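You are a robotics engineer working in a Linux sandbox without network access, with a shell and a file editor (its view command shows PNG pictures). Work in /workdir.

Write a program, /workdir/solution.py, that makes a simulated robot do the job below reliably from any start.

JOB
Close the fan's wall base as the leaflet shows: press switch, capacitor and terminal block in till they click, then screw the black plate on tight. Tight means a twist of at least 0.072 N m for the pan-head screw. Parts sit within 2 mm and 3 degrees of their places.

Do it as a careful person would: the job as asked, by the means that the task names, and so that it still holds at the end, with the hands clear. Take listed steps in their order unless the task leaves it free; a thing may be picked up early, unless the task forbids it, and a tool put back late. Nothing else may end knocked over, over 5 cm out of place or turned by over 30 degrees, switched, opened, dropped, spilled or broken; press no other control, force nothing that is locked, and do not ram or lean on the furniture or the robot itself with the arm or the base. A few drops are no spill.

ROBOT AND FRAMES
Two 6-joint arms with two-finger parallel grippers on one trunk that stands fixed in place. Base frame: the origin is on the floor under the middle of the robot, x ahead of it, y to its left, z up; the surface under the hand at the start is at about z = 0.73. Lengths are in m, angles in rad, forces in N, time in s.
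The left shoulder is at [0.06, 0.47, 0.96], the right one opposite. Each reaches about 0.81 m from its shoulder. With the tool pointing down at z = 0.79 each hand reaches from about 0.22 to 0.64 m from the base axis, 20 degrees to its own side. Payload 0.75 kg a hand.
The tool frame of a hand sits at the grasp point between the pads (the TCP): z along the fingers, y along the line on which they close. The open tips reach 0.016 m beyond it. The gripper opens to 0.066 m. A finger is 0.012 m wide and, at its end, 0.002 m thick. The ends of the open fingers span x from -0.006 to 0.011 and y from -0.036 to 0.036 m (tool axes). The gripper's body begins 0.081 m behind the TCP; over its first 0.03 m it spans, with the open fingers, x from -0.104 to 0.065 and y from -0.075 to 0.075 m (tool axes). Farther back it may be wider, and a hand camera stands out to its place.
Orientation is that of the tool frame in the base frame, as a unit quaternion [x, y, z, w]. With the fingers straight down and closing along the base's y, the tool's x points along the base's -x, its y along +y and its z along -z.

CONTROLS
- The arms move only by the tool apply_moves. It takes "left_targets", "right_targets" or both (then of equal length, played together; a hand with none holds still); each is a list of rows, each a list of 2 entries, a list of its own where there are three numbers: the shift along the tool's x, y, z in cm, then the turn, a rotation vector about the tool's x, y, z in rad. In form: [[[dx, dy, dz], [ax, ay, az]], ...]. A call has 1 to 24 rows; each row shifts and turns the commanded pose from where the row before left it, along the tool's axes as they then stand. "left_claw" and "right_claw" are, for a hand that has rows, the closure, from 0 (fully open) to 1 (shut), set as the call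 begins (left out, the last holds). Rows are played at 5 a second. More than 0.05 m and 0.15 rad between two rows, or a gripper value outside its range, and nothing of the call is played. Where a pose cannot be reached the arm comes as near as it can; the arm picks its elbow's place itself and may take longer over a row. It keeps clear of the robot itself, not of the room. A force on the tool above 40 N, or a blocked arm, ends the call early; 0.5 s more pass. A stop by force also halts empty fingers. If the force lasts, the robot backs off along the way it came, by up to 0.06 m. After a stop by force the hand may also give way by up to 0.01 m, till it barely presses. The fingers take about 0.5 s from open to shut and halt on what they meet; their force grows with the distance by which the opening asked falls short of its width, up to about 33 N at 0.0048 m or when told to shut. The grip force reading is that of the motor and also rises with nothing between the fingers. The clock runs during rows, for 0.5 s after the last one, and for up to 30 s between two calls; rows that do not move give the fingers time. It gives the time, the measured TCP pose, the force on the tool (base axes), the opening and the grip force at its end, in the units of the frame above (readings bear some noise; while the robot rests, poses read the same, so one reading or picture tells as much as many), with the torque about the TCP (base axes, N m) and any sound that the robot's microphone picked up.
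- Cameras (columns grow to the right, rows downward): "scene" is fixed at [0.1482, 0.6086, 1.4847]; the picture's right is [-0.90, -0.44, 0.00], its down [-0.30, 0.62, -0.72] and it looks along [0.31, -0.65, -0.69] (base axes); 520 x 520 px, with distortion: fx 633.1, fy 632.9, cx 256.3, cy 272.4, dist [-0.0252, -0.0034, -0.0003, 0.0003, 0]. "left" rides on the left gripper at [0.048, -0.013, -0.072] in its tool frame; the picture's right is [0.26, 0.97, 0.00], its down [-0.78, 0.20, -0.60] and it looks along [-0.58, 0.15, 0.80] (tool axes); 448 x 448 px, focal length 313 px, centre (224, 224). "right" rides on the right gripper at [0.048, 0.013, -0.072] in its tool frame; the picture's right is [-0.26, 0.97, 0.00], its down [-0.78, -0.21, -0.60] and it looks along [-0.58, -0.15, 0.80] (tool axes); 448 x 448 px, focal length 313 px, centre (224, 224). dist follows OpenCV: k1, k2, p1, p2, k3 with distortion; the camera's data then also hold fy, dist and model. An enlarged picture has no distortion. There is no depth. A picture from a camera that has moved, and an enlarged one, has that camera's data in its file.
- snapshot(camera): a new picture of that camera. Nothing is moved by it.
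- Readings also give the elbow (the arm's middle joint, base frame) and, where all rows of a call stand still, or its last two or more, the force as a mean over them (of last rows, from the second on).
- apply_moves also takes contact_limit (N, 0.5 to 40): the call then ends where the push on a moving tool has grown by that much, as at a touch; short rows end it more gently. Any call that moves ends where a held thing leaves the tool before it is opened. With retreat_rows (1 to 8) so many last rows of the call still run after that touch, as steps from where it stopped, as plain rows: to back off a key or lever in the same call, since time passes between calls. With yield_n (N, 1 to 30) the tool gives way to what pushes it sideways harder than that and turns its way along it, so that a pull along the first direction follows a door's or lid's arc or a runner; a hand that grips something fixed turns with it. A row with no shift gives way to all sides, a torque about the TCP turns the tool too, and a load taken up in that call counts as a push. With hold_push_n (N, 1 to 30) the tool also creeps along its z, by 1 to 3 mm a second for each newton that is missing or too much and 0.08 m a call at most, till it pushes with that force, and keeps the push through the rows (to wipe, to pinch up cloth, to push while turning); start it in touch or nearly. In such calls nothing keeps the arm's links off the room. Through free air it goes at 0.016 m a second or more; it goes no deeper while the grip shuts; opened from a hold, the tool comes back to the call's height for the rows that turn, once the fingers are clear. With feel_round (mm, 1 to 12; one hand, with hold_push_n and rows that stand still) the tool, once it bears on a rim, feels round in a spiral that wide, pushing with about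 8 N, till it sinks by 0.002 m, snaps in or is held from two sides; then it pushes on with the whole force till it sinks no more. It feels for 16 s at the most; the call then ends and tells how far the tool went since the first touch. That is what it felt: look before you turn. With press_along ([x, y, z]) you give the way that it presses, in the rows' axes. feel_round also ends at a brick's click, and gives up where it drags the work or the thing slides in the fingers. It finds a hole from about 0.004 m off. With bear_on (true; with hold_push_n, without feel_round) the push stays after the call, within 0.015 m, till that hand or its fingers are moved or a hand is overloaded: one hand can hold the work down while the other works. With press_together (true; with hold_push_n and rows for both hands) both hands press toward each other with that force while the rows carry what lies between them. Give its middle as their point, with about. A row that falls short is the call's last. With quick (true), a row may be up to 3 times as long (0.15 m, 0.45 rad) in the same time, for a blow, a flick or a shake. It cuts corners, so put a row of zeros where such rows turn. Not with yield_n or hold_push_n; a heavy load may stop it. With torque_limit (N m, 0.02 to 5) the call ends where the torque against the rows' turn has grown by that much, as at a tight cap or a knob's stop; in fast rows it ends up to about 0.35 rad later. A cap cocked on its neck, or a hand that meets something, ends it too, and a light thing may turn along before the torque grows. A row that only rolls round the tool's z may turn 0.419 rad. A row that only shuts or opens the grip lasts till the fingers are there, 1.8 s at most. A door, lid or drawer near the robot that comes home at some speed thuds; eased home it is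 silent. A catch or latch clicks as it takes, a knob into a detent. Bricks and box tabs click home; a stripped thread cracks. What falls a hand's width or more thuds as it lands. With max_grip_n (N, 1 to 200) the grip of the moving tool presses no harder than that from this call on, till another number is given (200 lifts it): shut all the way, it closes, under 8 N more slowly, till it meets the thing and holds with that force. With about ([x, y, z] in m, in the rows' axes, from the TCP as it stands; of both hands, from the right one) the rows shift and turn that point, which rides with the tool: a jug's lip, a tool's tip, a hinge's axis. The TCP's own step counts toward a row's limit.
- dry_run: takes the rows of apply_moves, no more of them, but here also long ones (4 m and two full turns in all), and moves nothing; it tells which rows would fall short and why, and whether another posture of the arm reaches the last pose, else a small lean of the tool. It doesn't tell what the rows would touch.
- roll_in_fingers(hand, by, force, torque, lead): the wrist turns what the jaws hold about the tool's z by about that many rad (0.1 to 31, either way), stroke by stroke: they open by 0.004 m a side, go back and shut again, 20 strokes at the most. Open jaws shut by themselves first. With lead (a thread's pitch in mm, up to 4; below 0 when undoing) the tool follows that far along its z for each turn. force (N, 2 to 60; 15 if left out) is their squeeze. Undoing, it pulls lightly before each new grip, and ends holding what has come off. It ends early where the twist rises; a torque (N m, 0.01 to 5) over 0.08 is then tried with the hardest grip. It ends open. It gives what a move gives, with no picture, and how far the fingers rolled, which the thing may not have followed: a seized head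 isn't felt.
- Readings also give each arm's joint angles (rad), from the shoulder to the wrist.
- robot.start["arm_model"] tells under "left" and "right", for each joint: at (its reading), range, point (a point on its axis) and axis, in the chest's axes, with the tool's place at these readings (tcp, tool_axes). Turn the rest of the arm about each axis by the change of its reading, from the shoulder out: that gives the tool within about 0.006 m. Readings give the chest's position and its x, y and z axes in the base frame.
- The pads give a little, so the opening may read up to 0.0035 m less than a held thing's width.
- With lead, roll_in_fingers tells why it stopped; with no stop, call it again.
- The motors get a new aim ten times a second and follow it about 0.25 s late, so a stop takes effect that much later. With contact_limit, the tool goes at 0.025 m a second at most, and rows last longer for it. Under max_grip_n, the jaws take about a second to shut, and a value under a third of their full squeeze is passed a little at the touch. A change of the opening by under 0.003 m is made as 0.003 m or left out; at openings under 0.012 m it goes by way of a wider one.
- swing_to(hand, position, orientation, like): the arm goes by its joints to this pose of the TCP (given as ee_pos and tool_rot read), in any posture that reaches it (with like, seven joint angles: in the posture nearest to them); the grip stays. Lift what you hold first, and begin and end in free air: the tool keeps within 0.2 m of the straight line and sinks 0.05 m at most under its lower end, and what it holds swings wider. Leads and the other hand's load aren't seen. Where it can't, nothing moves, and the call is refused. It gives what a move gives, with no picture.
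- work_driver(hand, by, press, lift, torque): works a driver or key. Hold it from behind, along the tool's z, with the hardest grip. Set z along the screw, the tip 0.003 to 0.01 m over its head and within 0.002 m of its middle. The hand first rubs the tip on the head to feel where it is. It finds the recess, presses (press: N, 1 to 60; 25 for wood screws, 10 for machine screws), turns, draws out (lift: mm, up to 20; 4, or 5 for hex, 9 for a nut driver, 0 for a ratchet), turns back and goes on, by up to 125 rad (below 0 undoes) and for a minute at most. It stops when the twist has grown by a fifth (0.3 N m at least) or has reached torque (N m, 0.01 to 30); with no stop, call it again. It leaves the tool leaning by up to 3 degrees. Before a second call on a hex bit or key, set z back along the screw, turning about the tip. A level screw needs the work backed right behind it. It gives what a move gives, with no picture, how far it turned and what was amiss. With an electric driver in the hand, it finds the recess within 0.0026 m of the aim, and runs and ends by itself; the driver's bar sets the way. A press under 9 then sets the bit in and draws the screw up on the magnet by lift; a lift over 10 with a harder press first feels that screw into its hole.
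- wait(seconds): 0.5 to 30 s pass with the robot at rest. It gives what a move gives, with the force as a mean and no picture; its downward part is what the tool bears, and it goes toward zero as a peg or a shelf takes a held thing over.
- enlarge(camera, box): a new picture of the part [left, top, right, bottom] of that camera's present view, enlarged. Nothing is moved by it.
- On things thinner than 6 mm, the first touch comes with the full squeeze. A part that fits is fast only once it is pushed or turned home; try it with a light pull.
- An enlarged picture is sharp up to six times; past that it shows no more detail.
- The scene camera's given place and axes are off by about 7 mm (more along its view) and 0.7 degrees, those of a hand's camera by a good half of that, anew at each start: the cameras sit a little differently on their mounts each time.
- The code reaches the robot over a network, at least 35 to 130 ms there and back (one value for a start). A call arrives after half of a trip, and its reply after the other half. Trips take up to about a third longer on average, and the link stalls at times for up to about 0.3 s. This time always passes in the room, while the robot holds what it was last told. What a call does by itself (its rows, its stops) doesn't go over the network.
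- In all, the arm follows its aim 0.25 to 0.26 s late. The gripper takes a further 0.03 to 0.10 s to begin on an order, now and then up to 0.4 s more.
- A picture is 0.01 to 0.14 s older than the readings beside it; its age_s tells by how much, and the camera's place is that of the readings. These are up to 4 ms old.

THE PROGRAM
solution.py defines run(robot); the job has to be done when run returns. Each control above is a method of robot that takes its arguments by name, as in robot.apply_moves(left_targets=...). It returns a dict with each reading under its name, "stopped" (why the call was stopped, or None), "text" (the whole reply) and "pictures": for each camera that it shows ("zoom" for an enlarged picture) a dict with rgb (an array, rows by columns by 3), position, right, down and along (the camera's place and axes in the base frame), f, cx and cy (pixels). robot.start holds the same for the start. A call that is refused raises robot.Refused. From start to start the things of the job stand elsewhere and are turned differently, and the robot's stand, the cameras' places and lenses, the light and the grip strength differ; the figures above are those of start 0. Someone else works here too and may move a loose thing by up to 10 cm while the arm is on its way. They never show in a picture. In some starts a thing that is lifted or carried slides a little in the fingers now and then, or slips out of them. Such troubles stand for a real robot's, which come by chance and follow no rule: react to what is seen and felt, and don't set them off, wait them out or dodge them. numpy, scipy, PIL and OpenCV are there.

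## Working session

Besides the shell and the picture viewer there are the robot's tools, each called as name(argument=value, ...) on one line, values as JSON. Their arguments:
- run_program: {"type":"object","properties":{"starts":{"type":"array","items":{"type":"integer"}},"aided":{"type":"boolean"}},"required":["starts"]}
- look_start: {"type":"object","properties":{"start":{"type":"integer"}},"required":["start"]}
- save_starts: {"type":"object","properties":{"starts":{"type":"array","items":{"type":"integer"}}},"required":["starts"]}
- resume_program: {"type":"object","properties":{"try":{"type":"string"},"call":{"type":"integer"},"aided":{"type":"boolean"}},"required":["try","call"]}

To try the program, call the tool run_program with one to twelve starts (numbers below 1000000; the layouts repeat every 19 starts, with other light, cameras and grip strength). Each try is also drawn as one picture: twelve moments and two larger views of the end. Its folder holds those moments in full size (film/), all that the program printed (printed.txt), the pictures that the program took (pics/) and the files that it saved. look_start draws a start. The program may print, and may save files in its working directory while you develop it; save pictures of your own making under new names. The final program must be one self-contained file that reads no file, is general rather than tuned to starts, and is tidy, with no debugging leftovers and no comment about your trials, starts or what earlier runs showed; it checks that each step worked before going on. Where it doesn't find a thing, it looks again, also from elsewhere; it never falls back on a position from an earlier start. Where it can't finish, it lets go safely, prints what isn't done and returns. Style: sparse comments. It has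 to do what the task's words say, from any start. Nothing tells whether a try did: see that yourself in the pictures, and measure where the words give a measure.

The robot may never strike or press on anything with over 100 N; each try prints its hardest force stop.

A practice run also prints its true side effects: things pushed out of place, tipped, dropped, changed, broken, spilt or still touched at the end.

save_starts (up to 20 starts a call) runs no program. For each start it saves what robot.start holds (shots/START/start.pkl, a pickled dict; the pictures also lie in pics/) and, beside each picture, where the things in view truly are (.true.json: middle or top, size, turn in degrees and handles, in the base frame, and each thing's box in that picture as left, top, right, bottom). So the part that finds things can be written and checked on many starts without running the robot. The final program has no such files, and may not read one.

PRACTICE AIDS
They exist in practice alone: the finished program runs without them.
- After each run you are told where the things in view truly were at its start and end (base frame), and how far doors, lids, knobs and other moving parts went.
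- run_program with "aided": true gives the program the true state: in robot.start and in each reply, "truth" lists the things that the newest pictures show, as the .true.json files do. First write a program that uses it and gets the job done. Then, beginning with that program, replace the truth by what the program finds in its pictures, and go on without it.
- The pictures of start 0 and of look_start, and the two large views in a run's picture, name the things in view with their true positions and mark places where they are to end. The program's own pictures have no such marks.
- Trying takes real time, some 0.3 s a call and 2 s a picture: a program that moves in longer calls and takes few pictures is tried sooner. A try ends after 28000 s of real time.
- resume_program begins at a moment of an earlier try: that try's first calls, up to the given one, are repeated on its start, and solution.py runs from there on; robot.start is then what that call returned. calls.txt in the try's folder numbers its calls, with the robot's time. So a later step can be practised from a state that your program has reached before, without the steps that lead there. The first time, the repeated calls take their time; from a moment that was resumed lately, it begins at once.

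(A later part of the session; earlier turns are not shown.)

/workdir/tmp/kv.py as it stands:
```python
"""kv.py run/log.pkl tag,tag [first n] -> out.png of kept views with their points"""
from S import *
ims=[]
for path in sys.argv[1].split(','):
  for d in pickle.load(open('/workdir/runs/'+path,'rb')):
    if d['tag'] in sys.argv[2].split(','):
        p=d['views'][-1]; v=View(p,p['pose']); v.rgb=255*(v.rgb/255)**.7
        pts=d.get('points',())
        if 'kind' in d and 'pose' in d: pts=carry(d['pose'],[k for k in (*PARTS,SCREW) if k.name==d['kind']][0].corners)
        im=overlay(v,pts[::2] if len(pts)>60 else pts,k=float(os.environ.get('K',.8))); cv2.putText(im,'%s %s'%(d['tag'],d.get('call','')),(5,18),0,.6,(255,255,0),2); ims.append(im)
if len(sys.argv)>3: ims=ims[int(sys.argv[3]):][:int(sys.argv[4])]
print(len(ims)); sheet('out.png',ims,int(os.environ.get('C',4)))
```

View /workdir/tmp/out.png

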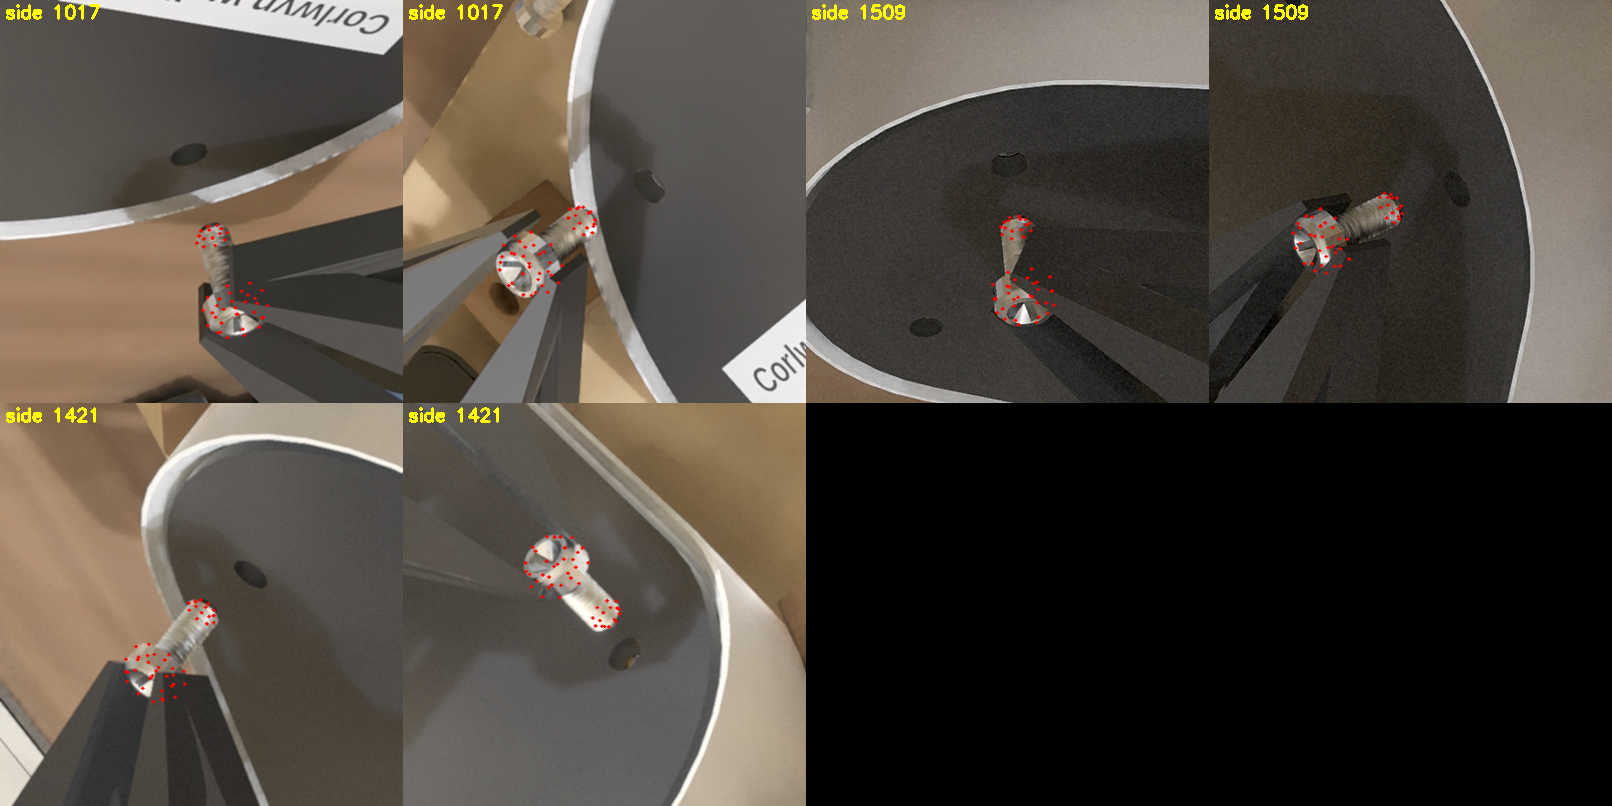

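```bash
cd /workdir; grep -a "^plan screw\|^bring\|^side\|TROUBLE\|STEP\|   dip \[\|^grip\|^locate screw" runs/057_start5/out.txt | awk '/STEP 7/{f=1} f' | cut -c1-150 | head -70;  grep -a "^plan screw\|^bring" runs/057_start8/out.txt | cut -c1-150
```

```text
=== STEP 7 fastening screw 1 call 554 time 933.5
locate screw [619.18  39.01 732.57] [ 0.56 -0.8   0.2 ] share 0.76 likeness 1.43 sure inf <screw 4mm tilt 78>
plan screw direct -1.00 chosen -0.20 here -0.55 last 1.00 lean 166 [0.5  0.28 0.74 1.36 0.   0.  ]
grip 2.3 of 9.1 [-0.52 -1.7   1.79]
TROUBLE fastening screw 1 : the fingers did not close on the screw call 582 
locate screw [617.41  36.83 733.65] [ 0.64 -0.73  0.23] share 0.84 likeness 1.41 sure inf <screw 5mm tilt 78>
plan screw direct -1.00 chosen 0.03 here 0.05 last 1.00 lean 42 [0.5  0.28 0.74 1.36 0.   0.  ]
grip 7.8 of 9.0 [-0.29 -1.83  1.57]
bring slack 0.46 ends 0.6 rest 24.3
locate screw [499.93 278.88 742.98] [-0.04 -0.98  0.21] share 0.77 likeness 1.47 sure inf <screw 3mm tilt 78>
plan screw direct 0.96 chosen 0.96 here 1.00 last 1.00 lean 38 None
grip 7.8 of 9.0 [ 1.38 -0.36  0.73]
bring slack 0.39 ends 2.0 rest 21.7
side [-1.45  0.91 10.69] believed [-0.39  0.83 12.47] [-0.03 -0.03  1.  ] share 0.72
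   dip [ 3.86 -3.74 -0.52]
side [ 2.42  1.3  11.71] believed [ 1.63  0.14 10.93] [-0.04 -0.02  1.  ] share 0.67
   dip [ 1.74 -0.42 -7.36]
=== STEP 8 fastening screw 2 call 876 time 1478.0
locate screw [626.37 274.1  734.19] [-0.29  0.93  0.22] share 0.81 likeness 1.38 sure inf <screw 4mm tilt 78>
plan screw direct 0.95 chosen 0.95 here 0.99 last 1.00 lean 28 None
grip 7.8 of 9.0 [3.16 0.74 1.57]
bring slack 0.50 ends 1.5 rest 14.4
side [-0.42  0.14 12.04] believed [ 0.36  0.12 13.21] [-0.07 -0.03  1.  ] share 0.63
   dip [ 0.05 -0.07 -5.75]
   dip [ 0.92 -0.87 -5.94]
side [ 0.74 -0.39 10.01] believed [ 0.81 -0.49  9.92] [-0.05  0.01  1.  ] share 0.66
   dip [ 1.4  -1.39 -5.48]
   dip [ 1.91 -2.27 -5.64]
side [-1.91  0.52 10.22] believed [-1.16 -1.05 10.18] [-0.07 -0.    1.  ] share 0.66
   dip [ 0.64 -0.7  -5.29]
   dip [ 1.81 -1.29 -4.9 ]
side [ 0.73  0.67 10.16] believed [ 0.84 -1.06  9.98] [-0.09 -0.05  0.99] share 0.58
   dip [ 0.57 -1.13 -4.62]
   dip [ 0.09 -1.36 -4.47]
side [ 0.28  0.68 12.55] believed [ 0.38 -1.41 12.01] [-0.09 -0.14  0.99] share 0.59
side [ 0.38  0.15 12.6 ] believed [-0.06 -0.26 12.66] [-0.05 -0.06  1.  ] share 0.59
TROUBLE fastening screw 2 : a move was stopped: stopped in row 5 (left hand): the force on the tool passed its limit at 47 N (the readings are from af
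locate screw [503.84 358.03 808.74] [-0.2   0.8   0.56] share 0.18 likeness 0.10 sure inf <nothing>
locate screw [504.71 351.31 742.48] [ 0.6  -0.78  0.19] share 0.69 likeness 1.31 sure inf <screw 5mm tilt 78>
plan screw direct 0.96 chosen 0.96 here 1.00 last 1.00 lean 33 None
grip 7.8 of 9.0 [-0.48  0.41  1.  ]
bring slack 0.51 ends 0.6 rest 17.0
side [-1.45 -0.63  9.57] believed [-0.38  0.29 12.4 ] [-0.04 -0.04  1.  ] share 0.60
   dip [ 0.93  0.05 -7.35]
=== STEP 9 fastening screw 3 call 1270 time 2223.8
locate screw [295.57 137.91 731.51] [-0.76  0.61  0.23] share 0.74 likeness 1.42 sure inf <screw 2mm tilt 78>
plan screw direct -1.00 chosen 0.48 here 1.00 last 0.99 lean 12 [0.5  0.28 0.74 1.36 0.   0.  ]
grip 7.8 of 9.0 [-0.24 -0.43 -0.45]
bring slack 0.53 ends 0.5 rest 36.6
locate screw [499.98 280.75 743.26] [ 0.02 -0.98  0.21] share 0.68 likeness 1.48 sure inf <screw 4mm tilt 78>
plan screw direct 0.96 chosen 0.96 here 1.00 last 0.99 lean 38 None
grip 7.8 of 9.0 [ 0.99 -0.61  0.58]
bring slack 0.38 ends 2.5 rest 10.6
side [ 1.3  -0.59 10.81] believed [ 0.59  0.24 11.34] [ 0.02 -0.07  1.  ] share 0.55
   dip [ 1.41 -4.59 -7.18]
=== STEP 10 fastening screw 4 call 1533 time 2651.6
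locate screw [514.62 154.77 742.6 ] [0.21 0.96 0.17] share 0.62 likeness 1.41 sure inf <screw 3mm tilt 78>
plan screw direct 0.96 chosen 0.96 here 1.00 last 0.99 lean 33 None
grip 8.1 of 9.0 [2.16 0.33 0.8 ]
bring slack 0.20 ends 2.4 rest 16.0
side [ 1.74  4.89 12.71] believed [ 0.92  0.32 13.16] [-0.03 -0.14  0.99] share 0.50
side [ 0.76 -0.07 12.53] believed [ 1.1   0.29 12.91] [-0.    0.08  1.  ] share 0.51
   dip [-0.34  2.21 -7.42]
=== STEP 11 putting the board back call 1785 time 3056.8
bring slack 0.39 ends 4.6 rest 7.2
bring slack 0.20 ends 12.6 rest 8.2
bring slack 0.29 ends 3.0 rest 10.6
bring slack 0.27 ends 3.5 rest 42.2
plan screw direct -1.00 chosen 0.48 here 0.96 last 1.00 lean 42 [0.48 0.32 0.74 1.36 0.   0.  ]
bring slack 0.50 ends 0.7 rest 24.8
plan screw direct 0.96 chosen 0.96 here 1.00 last 1.00 lean 38 None
bring slack 0.31 ends 2.6 rest 22.6
plan screw direct -1.00 chosen 0.48 here 1.00 last 1.00 lean 12 [0.5  0.3  0.74 1.36 0.   0.  ]
bring slack 0.51 ends 2.1 rest 38.4
plan screw direct 0.96 chosen 0.96 here 1.00 last 1.00 lean 38 None
bring slack 0.52 ends 2.5 rest 21.8
plan screw direct 0.91 chosen 0.91 here 1.00 last 1.00 lean 23 None
bring slack 0.36 ends 1.2 rest 23.8
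plan screw direct 1.00 chosen 1.00 here 1.00 last 1.00 lean 8 None
bring slack 0.20 ends 2.1 rest 37.0
plan screw direct 0.96 chosen 0.96 here 1.00 last 1.00 lean 38 None
bring slack 0.38 ends 1.2 rest 16.5
plan screw direct -1.00 chosen 0.48 here 1.00 last 1.00 lean 30 [0.5  0.28 0.75 0.84 2.31 1.33]
bring slack 0.48 ends 0.2 rest 11.3
plan screw direct 0.94 chosen 0.94 here 1.00 last 1.00 lean 24 None
bring slack 0.35 ends 1.3 rest 24.0
plan screw direct -1.00 chosen -0.20 here -1.00 last 0.99 lean 168 [0.5  0.28 0.74 1.36 0.   0.  ]
plan screw direct 0.95 chosen 0.95 here 1.00 last 0.99 lean 28 None
bring slack 0.32 ends 1.0 rest 11.8
plan screw direct -1.00 chosen 0.48 here 0.99 last 0.99 lean 33 [0.5  0.3  0.74 1.36 0.   0.  ]
bring slack 0.49 ends 0.8 rest 40.4
plan screw direct 0.96 chosen 0.96 here 1.00 last 0.99 lean 38 None
bring slack 0.29 ends 2.4 rest 13.2
```

```bash
cd /workdir; grep -a -B12 "TROUBLE.*get round" runs/057_start4/out.txt | grep -av "^register\|^notice" | cut -c1-170; echo; grep -a -B14 -A3 "TROUBLE.*click\|TROUBLE bring" runs/057_start4/out.txt | grep -av "^register\|^notice" | cut -c1-220
```

```text
plate seat [ 0.12  0.08  0.78 -1.63  0.25  3.67] share 0.86 heights 0.6 1.0
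=== DONE 6 laying the plate on cpu 2 rss 203 plate [411, 33, 796] y-93 t0; block [414, 93, 763] y177 t0; capacitor [411, 39, 772] y86 t0; block [408, -15, 771] y-93 t0; s
checkpoint s07 call 680 time 1216.0
=== STEP 7 fastening screw 1 call 680 time 1216.0
locate screw [492.97 411.5  743.53] [0.93 0.16 0.32] share 0.56 likeness 1.27 sure inf <screw 3mm tilt 78>
grounded 6.855 0.732
plan screw direct 0.95 chosen 0.95 here 1.00 last 1.00 lean 28 None
pregrasp [ 0.45 -1.01  0.58] share 0.79
settle 2 off 0.5
alight 3.2 [ 0.44 -0.19  3.28]
TROUBLE fastening screw 1 : the fingers do not get round the screw call 698 
locate screw [493.33 411.35 743.25] [0.95 0.23 0.21] share 0.59 likeness 1.37 sure inf <screw 3mm tilt 78>
grounded 0.262 0.463
plan screw direct 0.96 chosen 0.96 here 1.00 last 1.00 lean 33 None
pregrasp [-1.06 -1.3   0.61] share 0.80
settle 1 off 0.5
alight 3.0 [0.17 0.57 3.04]
TROUBLE fastening screw 1 : the fingers do not get round the screw call 728 
--
   grip 7.8 [-1.19  0.55  1.56]
head [ 0.41  0.12 -0.04] share 0.98
stroke 0.79 height 0.70 like 0.94 stalls 6 [np.float64(0.09857142857142859), np.float64(0.0735714285714286), np.float64(0.07357142857142857), np.float64(0.076071428571428
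=== DONE 7 fastening screw 1 cpu 37 rss 279 plate [412, 34, 796] y-94 t0; block [416, 95, 763] y176 t0; capacitor [412, 40, 772] y85 t0; block [409, -13, 771] y-93 t0; sc
checkpoint s08 call 1341 time 2441.6
=== STEP 8 fastening screw 2 call 1341 time 2441.6
locate screw [506.74 391.57 742.97] [0.59 0.78 0.21] share 0.65 likeness 1.29 sure inf <screw 3mm tilt 78>
grounded 0.025 0.175
plan screw direct 0.96 chosen 0.96 here 1.00 last 1.00 lean 38 None
pregrasp [ 0.85 -0.32  0.58] share 0.78
settle 1 off 0.4
alight 3.4 [0.41 0.01 3.31]
TROUBLE fastening screw 2 : the fingers do not get round the screw call 1358 

=== DONE 0 calibrating cpu 5 rss 193 plate [453, -480, 748] y-105 t0; block [535, 52, 761] y-117 t4; capacitor [549, 179, 746] y-123 t90; block [469, 218, 747] y-166 t90; screw [407, 19, 742] y-69 t78; screw [356, -10, 7
checkpoint s01 call 51 time 110.7
=== STEP 1 bringing the board near call 51 time 110.7
plate spot [ 0.45 -0.48  0.68  0.   -0.01 -0.26] score 0.62 share 1.00
plate [ 450.89 -480.95  684.86   -0.52   -5.34 -260.97] share 0.99
off workplace [  62.1  -185.37    0.      0.      0.      2.42]
drag 0.4 0.0
gap 0.002
  short [ 11.88  -2.52   3.06   6.62 -15.31  -1.25]
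  then [  5.4   -2.21   2.61   6.18 -14.71 -10.04] [13.7, 6.0, -6.7]
  short [-18.92  -2.01  -2.14 -24.43  30.69  15.83]
  [68 apply_moves t=139] stopped in row 3 (right hand): the force on the tool passed its limit at 40 N (the readings are from after the stop); the commanded pose is now the measured one
TROUBLE bringing the board near : a move was stopped: stopped in row 3 (right hand): the force on the tool passed its limit at 40 N (the readings are from after the stop); the commanded pose is now the measured one call 
plate spot [ 0.38 -0.48  0.68  0.   -0.   -0.28] score 0.66 share 0.98
plate [ 376.59 -481.29  685.41  -10.91   -4.09 -277.78] share 0.73
--
down [-0.31  7.29 40.01]
down [ 0.18  6.4  36.92]
lean [ 0.15  6.72 36.79]
  [421 apply_moves t=738] the left tool went since the first touch: [-0.0004, -0.0004, -0.0031]
felt None [-3.9, 1.2, 9.0] gap 12.8
lean [-0.14  5.87 33.82]
settle 1 off 0.7
press 4 [0.03 0.58 4.48] [-3.5, 3.6, 9.2]
press 8 [0.01 0.6  4.38] [-6.4, 7.6, 11.5]
press 12 [0.07 0.45 4.37] [-3.7, 3.3, 16.5]
press 16 [0.14 0.46 4.4 ] [-6.8, 7.4, 19.2]
press 20 [0.25 0.45 4.36] [0.1, 1.1, 22.7]
press 24 [0.34 0.43 4.36] [-2.9, 4.1, 23.9]
press 28 [0.44 0.46 4.36] [4.0, -5.9, 28.0]
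TROUBLE pressing in the capacitor : the capacitor does not click home call 440 
locate capacitor [411.81  39.09 774.41] [-0.04 -0.24  0.97] share 0.80 likeness 2.41 sure 0.10 <capacitor 3mm tilt 14>
locate capacitor [411.67  39.35 774.43] [-0.02 -0.22  0.97] share 0.69 likeness 2.29 sure 0.27 <capacitor 2mm tilt 14>
```

```bash
cd /workdir; grep -av "^register\|^settle\|^notice" runs/057_start2/out.txt | awk '/STEP 6/{f=1} f' | cut -c1-150 | head -90; for s in 0 3 4 5 8 9 12 15; do echo == $s;  grep -a "^plate" runs/057_start$s/out.txt | grep -a "hold\|lean\|seat\|low" | cut -c1-120; done
```

```text
=== STEP 6 laying the plate on call 450 time 737.9
plate spot [ 0.33 -0.22  0.68 -0.05 -0.05  1.43] score 0.47 share 0.88
plate [ 330.59 -216.28  684.71  -56.96  -55.89 1425.48] share 0.81
plate pregrasp [-0.41 -0.92  0.09  0.84 -0.18  0.06] 1.0
plate hold [  0.19   0.75   1.62 -25.31  -4.29  -4.22] share 0.98 gap 27.2
plate hold [-1.47 -3.23 -2.27 -2.39  9.57 -7.07] share 0.93 gap 27.2
plate hover [ 1.04 -0.92 12.17  3.34  2.85 -3.12]
plate low [ -0.52  -1.01   7.34 -14.07   7.87  -1.7 ]
plate lean [ 0.3   0.76  6.58  8.06  0.01 -4.24]
plate lean [ 0.33  0.94  6.49 10.91  0.95 -5.11]
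plate lean [ 0.94  0.77  6.28 10.4  -2.83 -0.45]
plate hold [  0.2    0.37  -0.26 -18.35  -3.34  -1.9 ] share 1.00 gap 27.2
plate hover [-2.69 -1.38  8.52 -8.7   2.69  5.39]
plate hover [-0.12  2.14 13.09  6.17  1.02 -4.58]
plate low [-0.85  0.22  4.68 10.26  4.24  3.49]
plate lean [ 0.15 -0.44  3.61  2.15 -3.56  5.06]
plate lean [ 0.97  0.28  3.62  1.32 -3.59  2.58]
plate lean [ 1.1   0.51  3.51  4.44 -4.34  3.08]
plate hold [  0.03  -0.64   0.48 -36.35   1.51  -4.23] share 1.00 gap 27.2
plate hover [-1.99 -0.31 11.81 -4.25 -0.14  2.  ]
plate low [ -0.55   0.72   6.17 -10.81  12.28  12.27]
plate lean [ 1.38  2.06  3.5   5.85 -3.37 -0.28]
plate lean [ 0.99  1.66  3.49  3.98 -2.08 -0.88]
plate lean [ 1.68  1.52  3.41  3.7  -4.09 -2.35]
plate hold [ -0.16  -1.27   1.04 -42.32  -0.26  -1.9 ] share 1.00 gap 27.2
plate hover [-1.91 -1.26 10.66 -1.73  9.21  0.53]
plate low [-0.46  0.44  6.38 -3.95 17.79  6.92]
plate lean [0.77 1.95 4.01 5.23 0.37 2.2 ]
plate lean [ 1.17  2.17  3.87  6.87 -5.    0.96]
plate lean [ 1.5   2.35  3.87  6.32 -6.63  1.53]
plate hold [ -0.25  -1.73   1.51 -58.79  -0.6   -2.14] share 0.95 gap 27.2
plate hover [ 0.77  0.71 13.76  3.11 -3.72  4.5 ]
plate low [-1.25  3.33  9.13 25.12  3.95 13.59]
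plate lean [  1.3    3.18   6.4   11.24 -11.29   6.1 ]
plate lean [  1.34   4.22   6.06  15.61 -10.37   1.33]
plate lean [  1.55   4.88   3.91  13.59 -12.     0.7 ]
TROUBLE laying the plate on : the plate does not go in between the rim call 550 
plate spot [ 0.41 -0.27  0.68  0.01  0.   -0.07] score 0.62 share 0.97
plate [ 410.37 -274.33  683.19    1.9     0.7   -67.02] share 0.98
plate pregrasp [0.04 0.17 0.27 0.24 1.54 0.23] 1.0
plate hold [-0.71  0.04 -0.25  1.39  1.84  1.38] share 1.00 gap 27.2
  [585 apply_moves t=991] stopped in row 8 (right hand): the held thing left the tool; the commanded pose is now the measured one
TROUBLE laying the plate on : a move was stopped: stopped in row 8 (right hand): the held thing left the tool; the commanded pose is now the measured 
plate spot [ 0.47 -0.16  0.73 -0.09 -0.01 -0.09] score 0.50 share 0.41
plate spot [ 0.47 -0.17  0.69  0.24  0.05 -0.04] score 0.43 share 0.66
plate [ 474.21 -166.34  692.34  246.6    50.84  -40.04] share 0.27
plate spot [ 0.36 -0.28  0.69 -0.17 -0.14 -3.06] score 0.26 share 0.22
plate spot [ 0.46 -0.18  0.68 -0.04  0.01  0.  ] score 0.35 share 0.37
plate spot [ 0.39 -0.46  0.68  0.05  0.02 -1.81] score 0.25 share 0.48
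plate spot [ 0.43  0.01  0.74 -0.07 -0.13 -2.87] score 0.34 share 0.36
plate spot [ 0.46 -0.16  0.72  0.23  0.21 -0.02] score 0.61 share 1.00
plate [ 457.74 -162.94  716.44  223.94  204.99  -21.  ] share 0.87
TROUBLE laying the plate on : the plate cannot be gripped where it lies call 620 
plate spot [ 0.47 -0.17  0.69  0.1   0.04 -0.11] score 0.40 share 0.26
plate spot [ 0.47 -0.17  0.69  0.24  0.06 -0.04] score 0.43 share 0.65
plate [ 474.1  -166.12  691.36  258.9    56.68  -37.45] share 0.28
plate spot [ 0.36 -0.28  0.69 -0.05 -0.11 -3.07] score 0.27 share 0.22
plate spot [ 0.47 -0.18  0.7  -0.07 -0.04 -0.05] score 0.35 share 0.31
plate spot [ 0.26 -0.29  0.69  0.02 -0.05  0.08] score 0.22 share 0.25
plate spot [ 0.43  0.03  0.74  0.02 -0.04 -0.08] score 0.38 share 0.64
plate [433.17  26.68 735.01  21.48 -19.01 -77.55] share 0.52
plate spot [ 0.46 -0.16  0.72  0.23  0.21 -0.02] score 0.58 share 1.00
plate [ 457.96 -162.91  716.44  225.47  203.58  -21.51] share 0.87
TROUBLE laying the plate on : the plate cannot be gripped where it lies call 659 
plate spot [ 0.47 -0.17  0.69  0.11  0.05 -0.11] score 0.39 share 0.28
plate spot [ 0.47 -0.17  0.69  0.24  0.06 -0.04] score 0.44 share 0.67
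plate [ 475.3  -166.49  690.43  254.42   41.33  -41.21] share 0.28
plate spot [ 0.36 -0.29  0.68 -0.07 -0.2  -3.07] score 0.26 share 0.25
plate spot [ 0.46 -0.17  0.71  0.08  0.14 -0.03] score 0.36 share 0.50
plate [ 458.14 -162.69  716.02  224.33  200.61  -22.36] share 0.88
TROUBLE laying the plate on : the plate cannot be gripped where it lies call 686 
plate spot [ 0.47 -0.18  0.69 -0.13 -0.03 -0.1 ] score 0.40 share 0.47
plate spot [ 0.47 -0.17  0.69  0.23  0.06 -0.04] score 0.43 share 0.66
plate [ 473.92 -166.76  693.11  244.51   56.07  -41.68] share 0.27
plate spot [ 0.36 -0.28  0.69 -0.05 -0.15 -3.06] score 0.26 share 0.19
plate spot [ 0.46 -0.18  0.68 -0.02 -0.    0.  ] score 0.36 share 0.36
plate spot [ 0.38 -0.47  0.68 -0.    0.   -1.81] score 0.22 share 0.48
plate spot [ 0.44  0.03  0.74  0.02 -0.06 -0.08] score 0.39 share 0.67
plate [432.93  26.79 734.95  22.22 -17.47 -77.86] share 0.46
plate spot [ 0.46 -0.16  0.72  0.22  0.21 -0.02] score 0.62 share 1.00
plate [ 457.96 -162.81  716.29  225.4   203.3   -21.04] share 0.86
TROUBLE laying the plate on : the plate cannot be gripped where it lies call 725 
plate spot [ 0.47 -0.18  0.69 -0.13 -0.03 -0.1 ] score 0.40 share 0.45
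plate spot [ 0.47 -0.17  0.69  0.23  0.05 -0.04] score 0.43 share 0.62
plate [ 470.31 -166.23  697.34  235.58   88.69  -36.1 ] share 0.31
plate spot [ 0.37 -0.28  0.69  0.06 -0.   -3.06] score 0.25 share 0.18
plate spot [ 0.47 -0.17  0.71 -0.03 -0.03 -0.05] score 0.35 share 0.34
plate spot [ 0.26 -0.29  0.69  0.01 -0.05  0.09] score 0.23 share 0.25
plate spot [ 0.43  0.03  0.74  0.02 -0.01 -0.08] score 0.35 share 0.66
plate [432.14  27.67 733.64   6.23  -1.3  -77.87] share 0.46
== 0
plate hold [-1.78  0.06  0.72  6.    2.   15.64] share 0.96 gap 27.2
plate hold [-0.48 -0.74  0.69 -5.05 -3.61 -7.14] share 1.00 gap 27.2
plate low [ 0.38  0.52  7.61 -2.18 -0.57 -1.4 ]
plate lean [-0.59 -1.06  3.6   0.98  1.05 -2.11]
plate lean [-0.47 -1.26  1.75  1.35  3.78 -0.63]
plate seat [-0.05  0.16  0.13  1.78  8.14 -1.85] share 0.76 heights -0.4 0.8
== 3
plate hold [-0.13 -0.52 -0.2  -0.39 -0.18 -1.6 ] share 0.86 gap 47.2
plate hold [ 0.01  0.08 -0.03  1.81 -0.53  0.2 ] share 1.00 gap 47.2
plate low [ -0.43  -0.5    6.49 -11.41   4.78   3.84]
plate lean [ 1.09 -0.55  0.28 -5.02 -2.95  2.16]
plate seat [ 0.05  0.08  0.55  0.19 -0.15  2.05] share 0.88 heights 0.5 0.6
== 4
plate hold [ 0.27 -0.51  0.1  -0.28 -0.16 -1.38] share 1.00 gap 27.2
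plate hold [-0.02 -0.07  0.03 -0.08  0.64  0.67] share 1.00 gap 27.2
plate low [ -0.24  -0.53   5.27 -12.07   8.76   4.25]
plate lean [ 0.81 -0.17  1.06  3.33 -2.28 -2.63]
plate seat [ 0.12  0.08  0.78 -1.63  0.25  3.67] share 0.86 heights 0.6 1.0
== 5
plate hold [-0.24  0.87 -0.19 -1.2  -1.76 -0.83] share 0.97 gap 47.3
plate hold [-0.01  0.11  0.01  1.77 -1.4  -0.38] share 0.97 gap 47.3
plate low [ -0.34  -1.09   5.99 -12.11   5.13  -3.17]
plate lean [ 1.1   0.69  1.17  1.13 -6.41  2.55]
plate seat [-0.06  0.42  0.56 -0.66  6.36  2.32] share 0.79 heights 0.1 0.9
== 8
plate hold [-0.81 -0.68 -0.02 -0.18  3.81  3.23] share 1.00 gap 27.3
plate hold [-0.06 -0.18  0.1  -0.29  0.21 -0.3 ] share 1.00 gap 27.3
plate low [-0.1   0.82  8.32 -3.54  8.05  8.54]
plate lean [ 0.22 -0.61  1.25  0.42 -0.12  0.75]
plate seat [-0.23 -0.32  0.67  0.59  2.36  3.44] share 0.77 heights 0.5 0.9
== 9
plate hold [-0.72 -0.7   0.11  1.06  2.67  1.51] share 1.00 gap 27.3
plate hold [-0.11 -0.19  0.12 -0.55  0.2  -0.73] share 1.00 gap 27.3
plate low [ -1.79  -2.99   5.86 -21.64  15.63   1.11]
plate lean [-0.44 -0.9   0.87 -2.22  2.13  1.78]
plate seat [ 0.04  0.41  0.72 -0.33  6.47  2.4 ] share 0.85 heights 0.3 1.1
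== 12
plate hold [-1.3  -0.15  0.09  0.84  2.25  2.03] share 1.00 gap 27.4
plate hold [-0.04 -0.21  0.14 -0.62 -2.51 -1.87] share 1.00 gap 27.4
plate low [ 0.37  0.47  2.96  4.32 -5.7   1.21]
plate lean [-0.25 -0.42  0.71  1.67 -0.78  1.78]
plate seat [ 0.2  -0.35  0.68 -0.36  1.62 -0.95] share 0.87 heights 0.6 0.8
== 15
plate hold [-0.86 -1.13  0.17  1.57  1.17  2.06] share 1.00 gap 27.2
plate hold [-0.08 -0.33  0.2  -0.81 -0.95 -1.31] share 1.00 gap 27.2
plate low [ -0.78  -0.92   6.68 -16.67  12.19   0.79]
plate lean [-0.3   0.32  2.85  5.46 -0.37 -3.84]
plate lean [-0.41 -1.23  0.77 -0.75  0.29 -2.97]
plate seat [ 0.1   0.12  0.62 -1.32  2.78 -2.03] share 0.80 heights 0.3 0.9
```

```bash
cd /workdir; grep -a "DONE [2345]\|FAILED" runs/057_start2/out.txt | cut -c1-420; awk '/STEP 6/{f=1} f' runs/057_start2/out.txt | head -8; cd tmp; K=.8 C=4 python kv.py 057_start2/log.pkl platehold,plate 0 12
```

```text
=== DONE 2 finding the parts cpu 28 rss 211 plate [322, -215, 749] y-8 t4; block [542, 229, 756] y15 t90; capacitor [508, 294, 751] y-95 t0; block [488, 377, 747] y-74 t90; screw [447, 384, 742] y-57 t78; screw [473, 272, 742] y62 t78; screw [496, 254, 742] y-106 t78; screw [330, 88, 733] y-31 t78; housing [427, 21, 769] y-95 t0
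=== DONE 3 pressing in the switch cpu 5 rss 211 plate [321, -215, 749] y-8 t4; block [433, 91, 763] y85 t0; capacitor [508, 294, 751] y-95 t0; block [488, 377, 747] y-74 t90; screw [447, 384, 742] y-57 t78; screw [473, 272, 742] y62 t78; screw [496, 254, 742] y-106 t78; screw [330, 88, 733] y-31 t78; housing [427, 20, 769] y-95 t0
=== DONE 4 pressing in the capacitor cpu 4 rss 211 plate [321, -215, 749] y-8 t4; block [433, 92, 763] y85 t0; capacitor [429, 37, 772] y-95 t0; block [488, 377, 747] y-74 t90; screw [446, 384, 742] y-57 t78; screw [473, 272, 742] y62 t78; screw [496, 254, 742] y-106 t78; screw [330, 88, 733] y-30 t78; housing [427, 21, 769] y-95 t0; leaflet [753, -262, 863] y-97 t0
=== DONE 5 pressing in the terminal block cpu 7 rss 211 plate [321, -215, 749] y-8 t4; block [433, 92, 763] y85 t0; capacitor [428, 37, 772] y-95 t0; block [424, -16, 771] y-95 t0; screw [446, 384, 742] y-57 t78; screw [472, 272, 742] y62 t78; screw [496, 254, 742] y-106 t78; screw [330, 88, 733] y-30 t78; housing [427, 21, 769] y-95 t0; leaflet [753, -262, 863] y-97 t0
=== FAILED 6 laying the plate on cpu 18 rss 220 plate [466, -176, 778] y-92 t17; block [433, 89, 763] y86 t0; capacitor [429, 34, 772] y-95 t0; block [425, -19, 771] y-94 t0; screw [447, 385, 742] y-57 t78; screw [473, 272, 742] y62 t78; screw [496, 254, 742] y-106 t78; screw [330, 88, 733] y-30 t78; housing [428, 18, 769] y-94 t0; leaflet [753, -262, 863] y-97 t0
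=== STEP 6 laying the plate on call 450 time 737.9
register right 0 unsure 5.0 share 0.87 odd 1.1
plate spot [ 0.33 -0.22  0.68 -0.05 -0.05  1.43] score 0.47 share 0.88
plate [ 330.59 -216.28  684.71  -56.96  -55.89 1425.48] share 0.81
plate pregrasp [-0.41 -0.92  0.09  0.84 -0.18  0.06] 1.0
settle 0 off 1.0
plate hold [  0.19   0.75   1.62 -25.31  -4.29  -4.22] share 0.98 gap 27.2
plate hold [-1.47 -3.23 -2.27 -2.39  9.57 -7.07] share 0.93 gap 27.2
12
```

View /workdir/tmp/out.png

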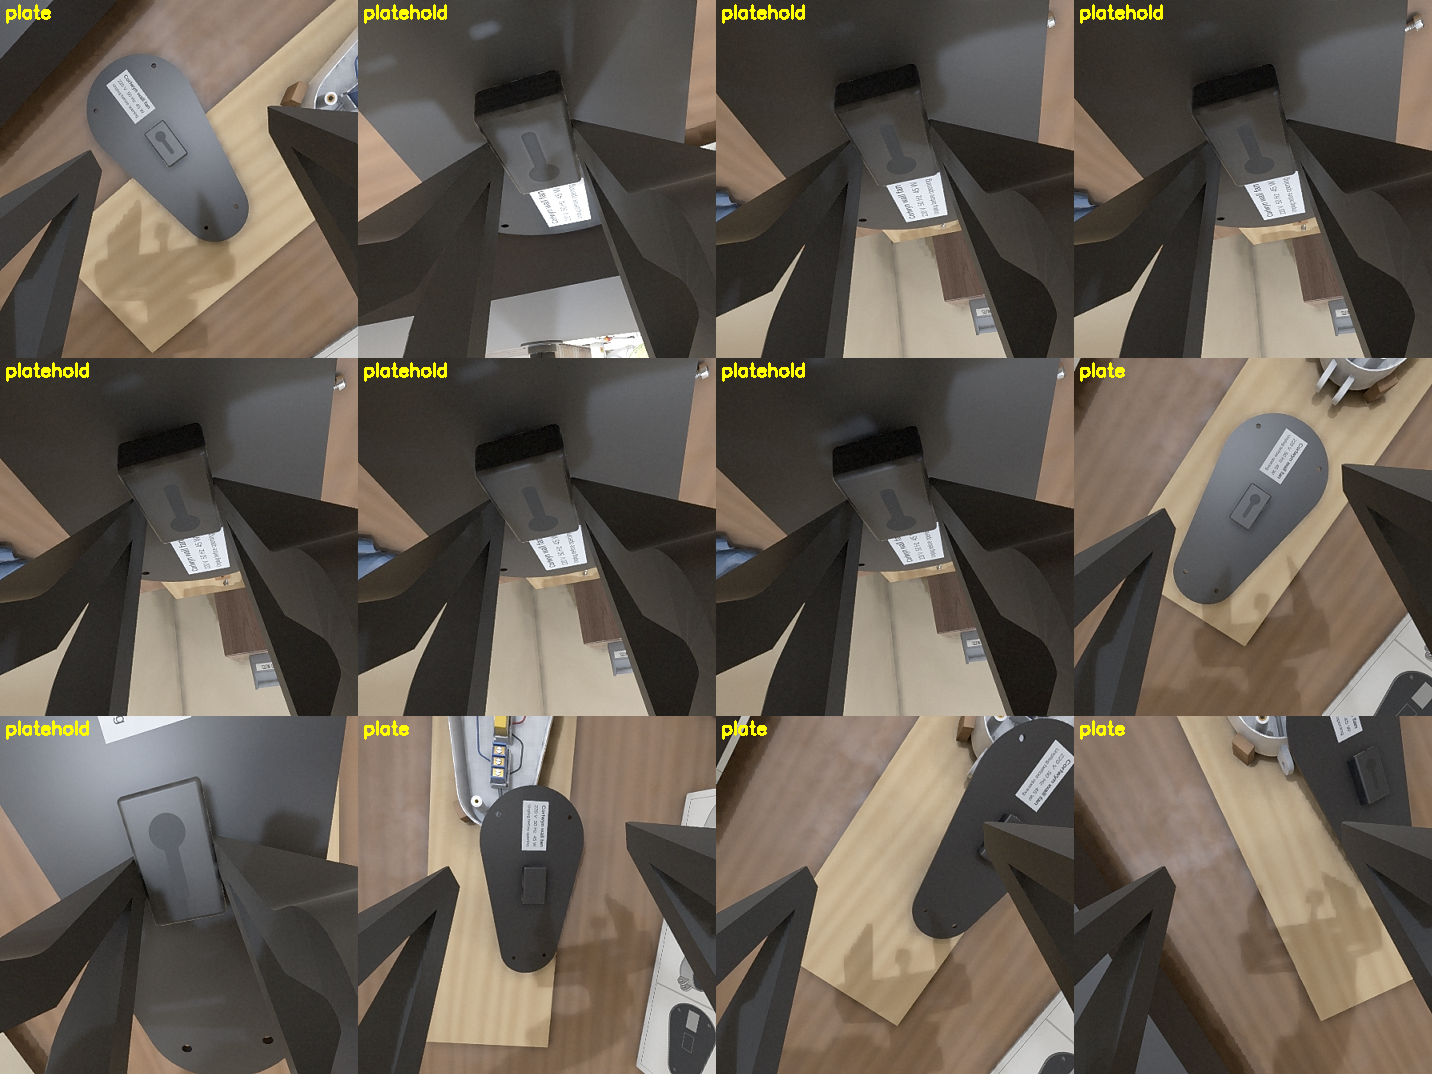

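```bash
cd /workdir; head -60 runs/057_start17/out.txt | cut -c1-150; grep -ah "^lens" runs/05[2347]_start*/out.txt | sort -k1,2 | awk '{print $2, $NF}' | sort -k2 -n | head -30 | tr '\n' ';'; cat lib/c_vision.py | sed -n 100,260p
```

```text
=== STEP 0 calibrating call 0 time 0
lens right [ 0.01 -4.32 -1.85 -3.45 -4.44 -1.03] 0.878
register right 0 unsure 148.1 share 0.93 odd 1.0
white [0.98 1.   1.03] [145.17 148.05 152.42]
register right 0 unsure 3.3 share 0.95 odd 1.9
register right 0 unsure 5.8 share 1.00 odd 2.5
register right 0 unsure 1.4 share 0.94 odd 0.9
register right 0 unsure 1.0 share 0.99 odd 1.3
register right 0 unsure 0.9 share 0.99 odd 0.9
lens left [  1.4   -1.27  -5.9   -4.95 -10.39  17.34] 0.58
register left 0 unsure 42.3 share 0.97 odd 1.1
white [1.04 1.   0.96] [95.41 91.96 88.07]
register left 0 unsure 1.3 share 1.00 odd 1.4
register left 0 unsure 3.7 share 0.32 odd 3.0
register left 0 unsure 2.3 share 0.10 odd 1.7
register left 0 unsure 1.7 share 0.19 odd 0.9
register left 0 unsure 1.3 share 1.00 odd 4.4
TROUBLE calibrating : the left camera does not find the housing call 48 
register right 0 unsure 1.1 share 0.92 odd 1.0
register right 0 unsure 0.9 share 0.96 odd 0.5
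register right 0 unsure 1.0 share 1.00 odd 1.7
register right 0 unsure 0.9 share 0.94 odd 0.9
register right 0 unsure 0.8 share 0.99 odd 1.1
register right 0 unsure 0.8 share 0.97 odd 1.1
register left 0 unsure 1.2 share 0.98 odd 1.5
register left 0 unsure 0.9 share 0.99 odd 1.4
register left 0 unsure 2.6 share 0.13 odd 1.3
register left 0 unsure 1.8 share 0.12 odd 1.2
register left 0 unsure 1.4 share 0.22 odd 1.0
register left 0 unsure 0.9 share 1.00 odd 1.9
TROUBLE calibrating : the left camera does not find the housing call 101 
register right 0 unsure 1.1 share 0.92 odd 1.1
register right 0 unsure 0.9 share 0.96 odd 0.6
register right 0 unsure 0.9 share 0.99 odd 1.3
register right 0 unsure 0.9 share 0.94 odd 0.9
register right 0 unsure 0.8 share 0.99 odd 1.1
register right 0 unsure 0.8 share 0.96 odd 0.8
register left 0 unsure 1.1 share 0.98 odd 1.0
register left 0 unsure 0.9 share 0.99 odd 1.5
register left 0 unsure 2.3 share 0.20 odd 2.9
register left 0 unsure 1.7 share 0.12 odd 1.7
register left 0 unsure 1.3 share 0.21 odd 2.0
register left 0 unsure 0.8 share 0.99 odd 1.6
TROUBLE calibrating : the left camera does not find the housing call 154 
register right 0 unsure 1.0 share 0.91 odd 1.1
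register right 0 unsure 0.8 share 0.96 odd 1.1
register right 0 unsure 0.9 share 0.99 odd 1.3
register right 0 unsure 0.8 share 0.95 odd 1.4
register right 0 unsure 0.8 share 0.99 odd 1.1
register right 0 unsure 0.8 share 0.97 odd 1.1
register left 0 unsure 1.0 share 0.97 odd 0.8
register left 0 unsure 0.9 share 0.99 odd 1.2
register left 0 unsure 2.1 share 0.22 odd 3.3
register left 0 unsure 1.6 share 0.13 odd 1.5
register left 0 unsure 1.3 share 0.23 odd 2.0
register left 0 unsure 0.8 share 1.00 odd 1.9
TROUBLE calibrating : the left camera does not find the housing call 207 
register right 0 unsure 1.0 share 0.91 odd 0.9
register right 0 unsure 0.8 share 0.96 odd 0.6
register right 0 unsure 0.8 share 1.00 odd 1.4
left 0.478;left 0.523;left 0.58;left 0.67;right 0.723;right 0.723;right 0.723;right 0.73;right 0.73;right 0.76;right 0.76;right 0.788;right 0.788;right 0.788;right 0.792;right 0.792;right 0.792;right 0.798;right 0.802;right 0.825;right 0.825;right 0.825;right 0.848;right 0.848;right 0.848;right 0.878;right 0.878;right 0.885;right 0.885;right 0.891;        """Where, across each edge, the tone rises most toward its left; with normals and strengths."""
        uv = self.project(points)
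        along = unit(self.project(points + 1e-4 * tangents) - uv)
        normal = np.c_[along[:, 1], -along[:, 0]]
        steps = np.linspace(-reach - 1, reach + 1, int(min(4 * reach, 40)) + 5)
        across = uv[:, None] + normal[:, None] * steps[:, None]
        profile = sum(sample(self.tone(tone), across + k * along[:, None]) for k in (-1.2, 0, 1.2)) / 3
        spacing = steps[1] - steps[0]
        rise, steps = (profile[:, 2:] - profile[:, :-2]) / (2 * spacing), steps[1:-1]
        rise = norm(rise) if rise.ndim == 3 else rise
        peaks = (rise[:, 1:-1] >= rise[:, 2:]) & (rise[:, 1:-1] >= rise[:, :-2])
        k = np.argmax(peaks * rise[:, 1:-1] * np.exp(-0.5 * (steps[1:-1] / reach) ** 2), 1) + 1
        i = np.arange(len(k))
        a, b, c = rise[i, k - 1], rise[i, k], rise[i, k + 1]
        offset = steps[k] + spacing * np.clip(0.5 * (a - c) / np.minimum(a - 2 * b + c, -1e-9), -1, 1)
        found = uv + normal * offset[:, None]
        return found, normal, b * peaks[i, k - 1] * self.shows(found)


def fit(edges, views, T, spread, reaches, guess=None, floor=0.025):
    """Fit a model's pose to the edges in some views.

    edges(view, T) lists (tone, points and tangents in the model's frame); spread is the covariance of T, as a twist
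    in that frame; reaches are the search widths in m. Gives the pose, its information and the share of edges met.
    """
    first, prior = T, np.linalg.inv(spread)
    T = T if guess is None else guess
    information, share = np.zeros((6, 6)), 0.0
    for reach in reaches:
        matches, total = [], 0
        for view in views:
            for tone, E in edges(view, T):
                E = E[view.shows(view.project(carry(T, E[:, :3])), 3)]
                if len(E):
                    points = carry(T, E[:, :3])
                    pixels = max(1.5, reach * view.scale(points.mean(0)))
                    found, normal, strength = view.find_edges(points, E[:, 3:] @ T[:3, :3].T, tone, pixels)
                    ok = strength > floor
                    matches.append((view, E[ok, :3], found[ok], normal[ok], pixels))
                    total += len(E)
        if total < 8:
            return T, np.zeros((6, 6)), 0.0
        for _ in range(3):
            information, gradient, met = np.zeros((6, 6)), np.zeros(6), 0
            for view, P, found, normal, pixels in matches:
                v = view.local(carry(T, P))
                miss = ((view.centre + view.f * v[:, :2] / v[:, 2:] - found) * normal).sum(1)
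                pull = np.c_[normal, -(normal * v[:, :2]).sum(1) / v[:, 2]] * view.f / v[:, 2:]
                pull = pull @ view.pose[:3, :3].T @ T[:3, :3]
                J = np.c_[pull, np.cross(P, pull)]
                weight = 1 / (1 + (3 * miss / pixels) ** 2) ** 1.5 / (0.5 * pixels) ** 2
                information += J.T @ (J * weight[:, None])
                gradient += J.T @ (miss * weight)
                met += (abs(miss) < 0.6 * pixels).sum()
            T = T @ from_twist(-np.linalg.solve(information + prior, gradient + prior @ twist(inv(first) @ T)))
        share = met / total
    return T, information, share


def spread_of(shift, turn):
    return np.diag(np.r_[np.ones(3) * shift, np.ones(3) * turn] ** 2)


def spread_along(T, axes, sigmas):
    """The spread of a pose, given along the axes of another frame."""
    R = block_diag(*[T[:3, :3].T @ axes[:3, :3]] * 2)
    return R @ np.diag(sigmas) ** 2 @ R.T


def finger_edges(gap):
    edges = []
    for side in (-1, 1):
        corners = np.array([(16.8, 19.7, -25), (8.8, 2.9, 14.2), (7.6, -0.1, 15.35), (-0.2, -0.1, 15.4),
                            (-1.85, 0.1, 13.6), (-23.2, 6.13, -45)])
        corners = (corners + Y * gap / 2 / MM) * (1, side, 1)
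        E = np.vstack([line(corners[0], corners[1], 24), line(corners[2], corners[3], 12), line(corners[4], corners[5], 36)])
        edges.append(E if side > 0 else reverse(E))
    return np.vstack(edges)


def match_fingers(view, edges):
    """The shift of the tool under which its fingers' outline lies best on a view's edges."""
    tone = blur(view.tone("dark"), 1.5)
    steps = np.arange(-9, 9.1, 0.9) * MM
    shifts = np.array(list(itertools.product(steps, repeat=3)))
    uv = view.project(edges[::2, :3] + shifts[:, None])
    along = unit(view.project(edges[::2, :3] + 1e-4 * edges[::2, 3:]) - view.project(edges[::2, :3]))
    normal = 2 * np.c_[along[:, 1], -along[:, 0]]
    rise = np.clip(sample(tone, uv + normal) - sample(tone, uv - normal), -0.3, 0.3)
    return frame(shifts[np.argmax((rise * view.shows(uv)).sum(1))])


def silhouette(view, T, solids, spacing=5):
    """Each convex solid's share of the outline of their union, as edges in the model's frame."""
    hulls = []
    for corners in solids:
        uv = view.project(carry(T, corners))
        order = cv2.convexHull(uv.astype(np.float32), clockwise=True, returnPoints=False)[:, 0]
        hulls.append((corners[order], uv[order]))
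    edges = []
    for i, (corners, uv) in enumerate(hulls):
        run = np.r_[0, np.cumsum(norm(np.roll(uv, -1, 0) - uv))]
        at = np.arange(spacing / 2, min(run[-1], 4000), spacing)
        k = np.searchsorted(run, at) - 1
        side = (np.roll(corners, -1, 0) - corners)[k]
        points = corners[k] + side * ((at - run[k]) / (run[k + 1] - run[k]))[:, None]
        seen, keep = view.project(carry(T, points)), np.ones(len(at), bool)
        for _, other in hulls[:i] + hulls[i + 1:]:
            along = unit(np.roll(other, -1, 0) - other)
            keep &= ((seen[:, None] - other) * np.c_[along[:, 1], -along[:, 0]]).sum(-1).min(1) < -1
        edges.append(np.c_[points, unit(side)][keep])
    return edges


def overhead(view, centre, half, pitch):
    """Pixels of a view under a level square grid: rows run along y, columns along x."""
    steps = np.arange(-half, half + pitch / 2, pitch)
    points = np.stack(np.broadcast_arrays(steps[None], steps[:, None], 0.0), -1) + centre
    return points, view.project(points)


def match_level(view, solids, tone, poses, top, window, pitch=2 * MM):
    """Slide each pose level through a window; gives the one whose outline lies best on edges, and its score."""
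    best, half, n = (0.0, poses[0]), window + 0.17, int(window / pitch)
    for z in {round(T[2, 3], 4) for T in poses}:
        centre = np.r_[poses[0][:2, 3], z + top]
        points, uv = overhead(view, centre, half, pitch)
        image = blur(sample(view.tone(tone), uv), 1.2)
        seen = cv2.erode(view.shows(uv).astype(np.uint8), np.ones((5, 5)))
        slope = np.stack(np.gradient(image)[::-1], -1) * seen[..., None]
        slope /= norm(slope)[..., None] + 0.04
        for T in (T for T in poses if round(T[2, 3], 4) == z):
            E = np.vstack(silhouette(view, T, solids, 8 * MM * view.scale(centre)))
            a, b = (view.on_level(view.project(carry(T, E[:, :3] + k * E[:, 3:])), centre[2]) for k in (0, MM))
            cells = np.clip(np.round((a - points[0, 0])[:, :2] / pitch), n, len(image) - n - 1).astype(int)
            inward = unit(np.cross(Z, b - a))[:, :2].astype(np.float32)
            score = sum(slope[v - n:v + n + 1, u - n:u + n + 1] @ w for (u, v), w in zip(cells, inward)) / len(E)
            v, u = np.unravel_index(score.argmax(), score.shape)
            if score.max() > best[0]:
                best = score.max(), moved(T, np.array([u - n, v - n, 0]) * pitch)
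    return best[1], best[0]


def edge_maps(view, tone, centre, pitch, half):
    """How plainly the tone rises in each of 16 directions, on a grid of pixels round a point."""
    step = pitch * view.scale(centre)
    uv = view.project(centre) + step * np.dstack(np.meshgrid(*[np.arange(-half, half + 1)] * 2))
    image = np.atleast_3d(sample(blur(view.tone(tone), 0.6 * step), uv))
    slope = np.stack(np.gradient(image, axis=(0, 1))[::-1], -1)
    size, seen = np.sqrt((slope ** 2).sum((2, 3))), cv2.erode(view.shows(uv).astype(np.uint8), np.ones((3, 3)))
    maps = []
    for a in np.arange(16) * np.pi / 8:
        rise = slope @ heading(a)[:2]
        rise = norm(rise) if image.shape[2] > 1 else np.maximum(rise[..., 0], 0)
        plain = np.where(seen, (rise / (size + 1e-6)) ** 6 * size / (size + 0.05), 0.3)
        maps.append(blur(plain.astype(np.float32), 0.7))
    return maps


def match(views, edges, poses, size, window, pitch):
    """Shift each pose through a window; gives the scores and the poses that lie best on the views' edges, best first."""
```

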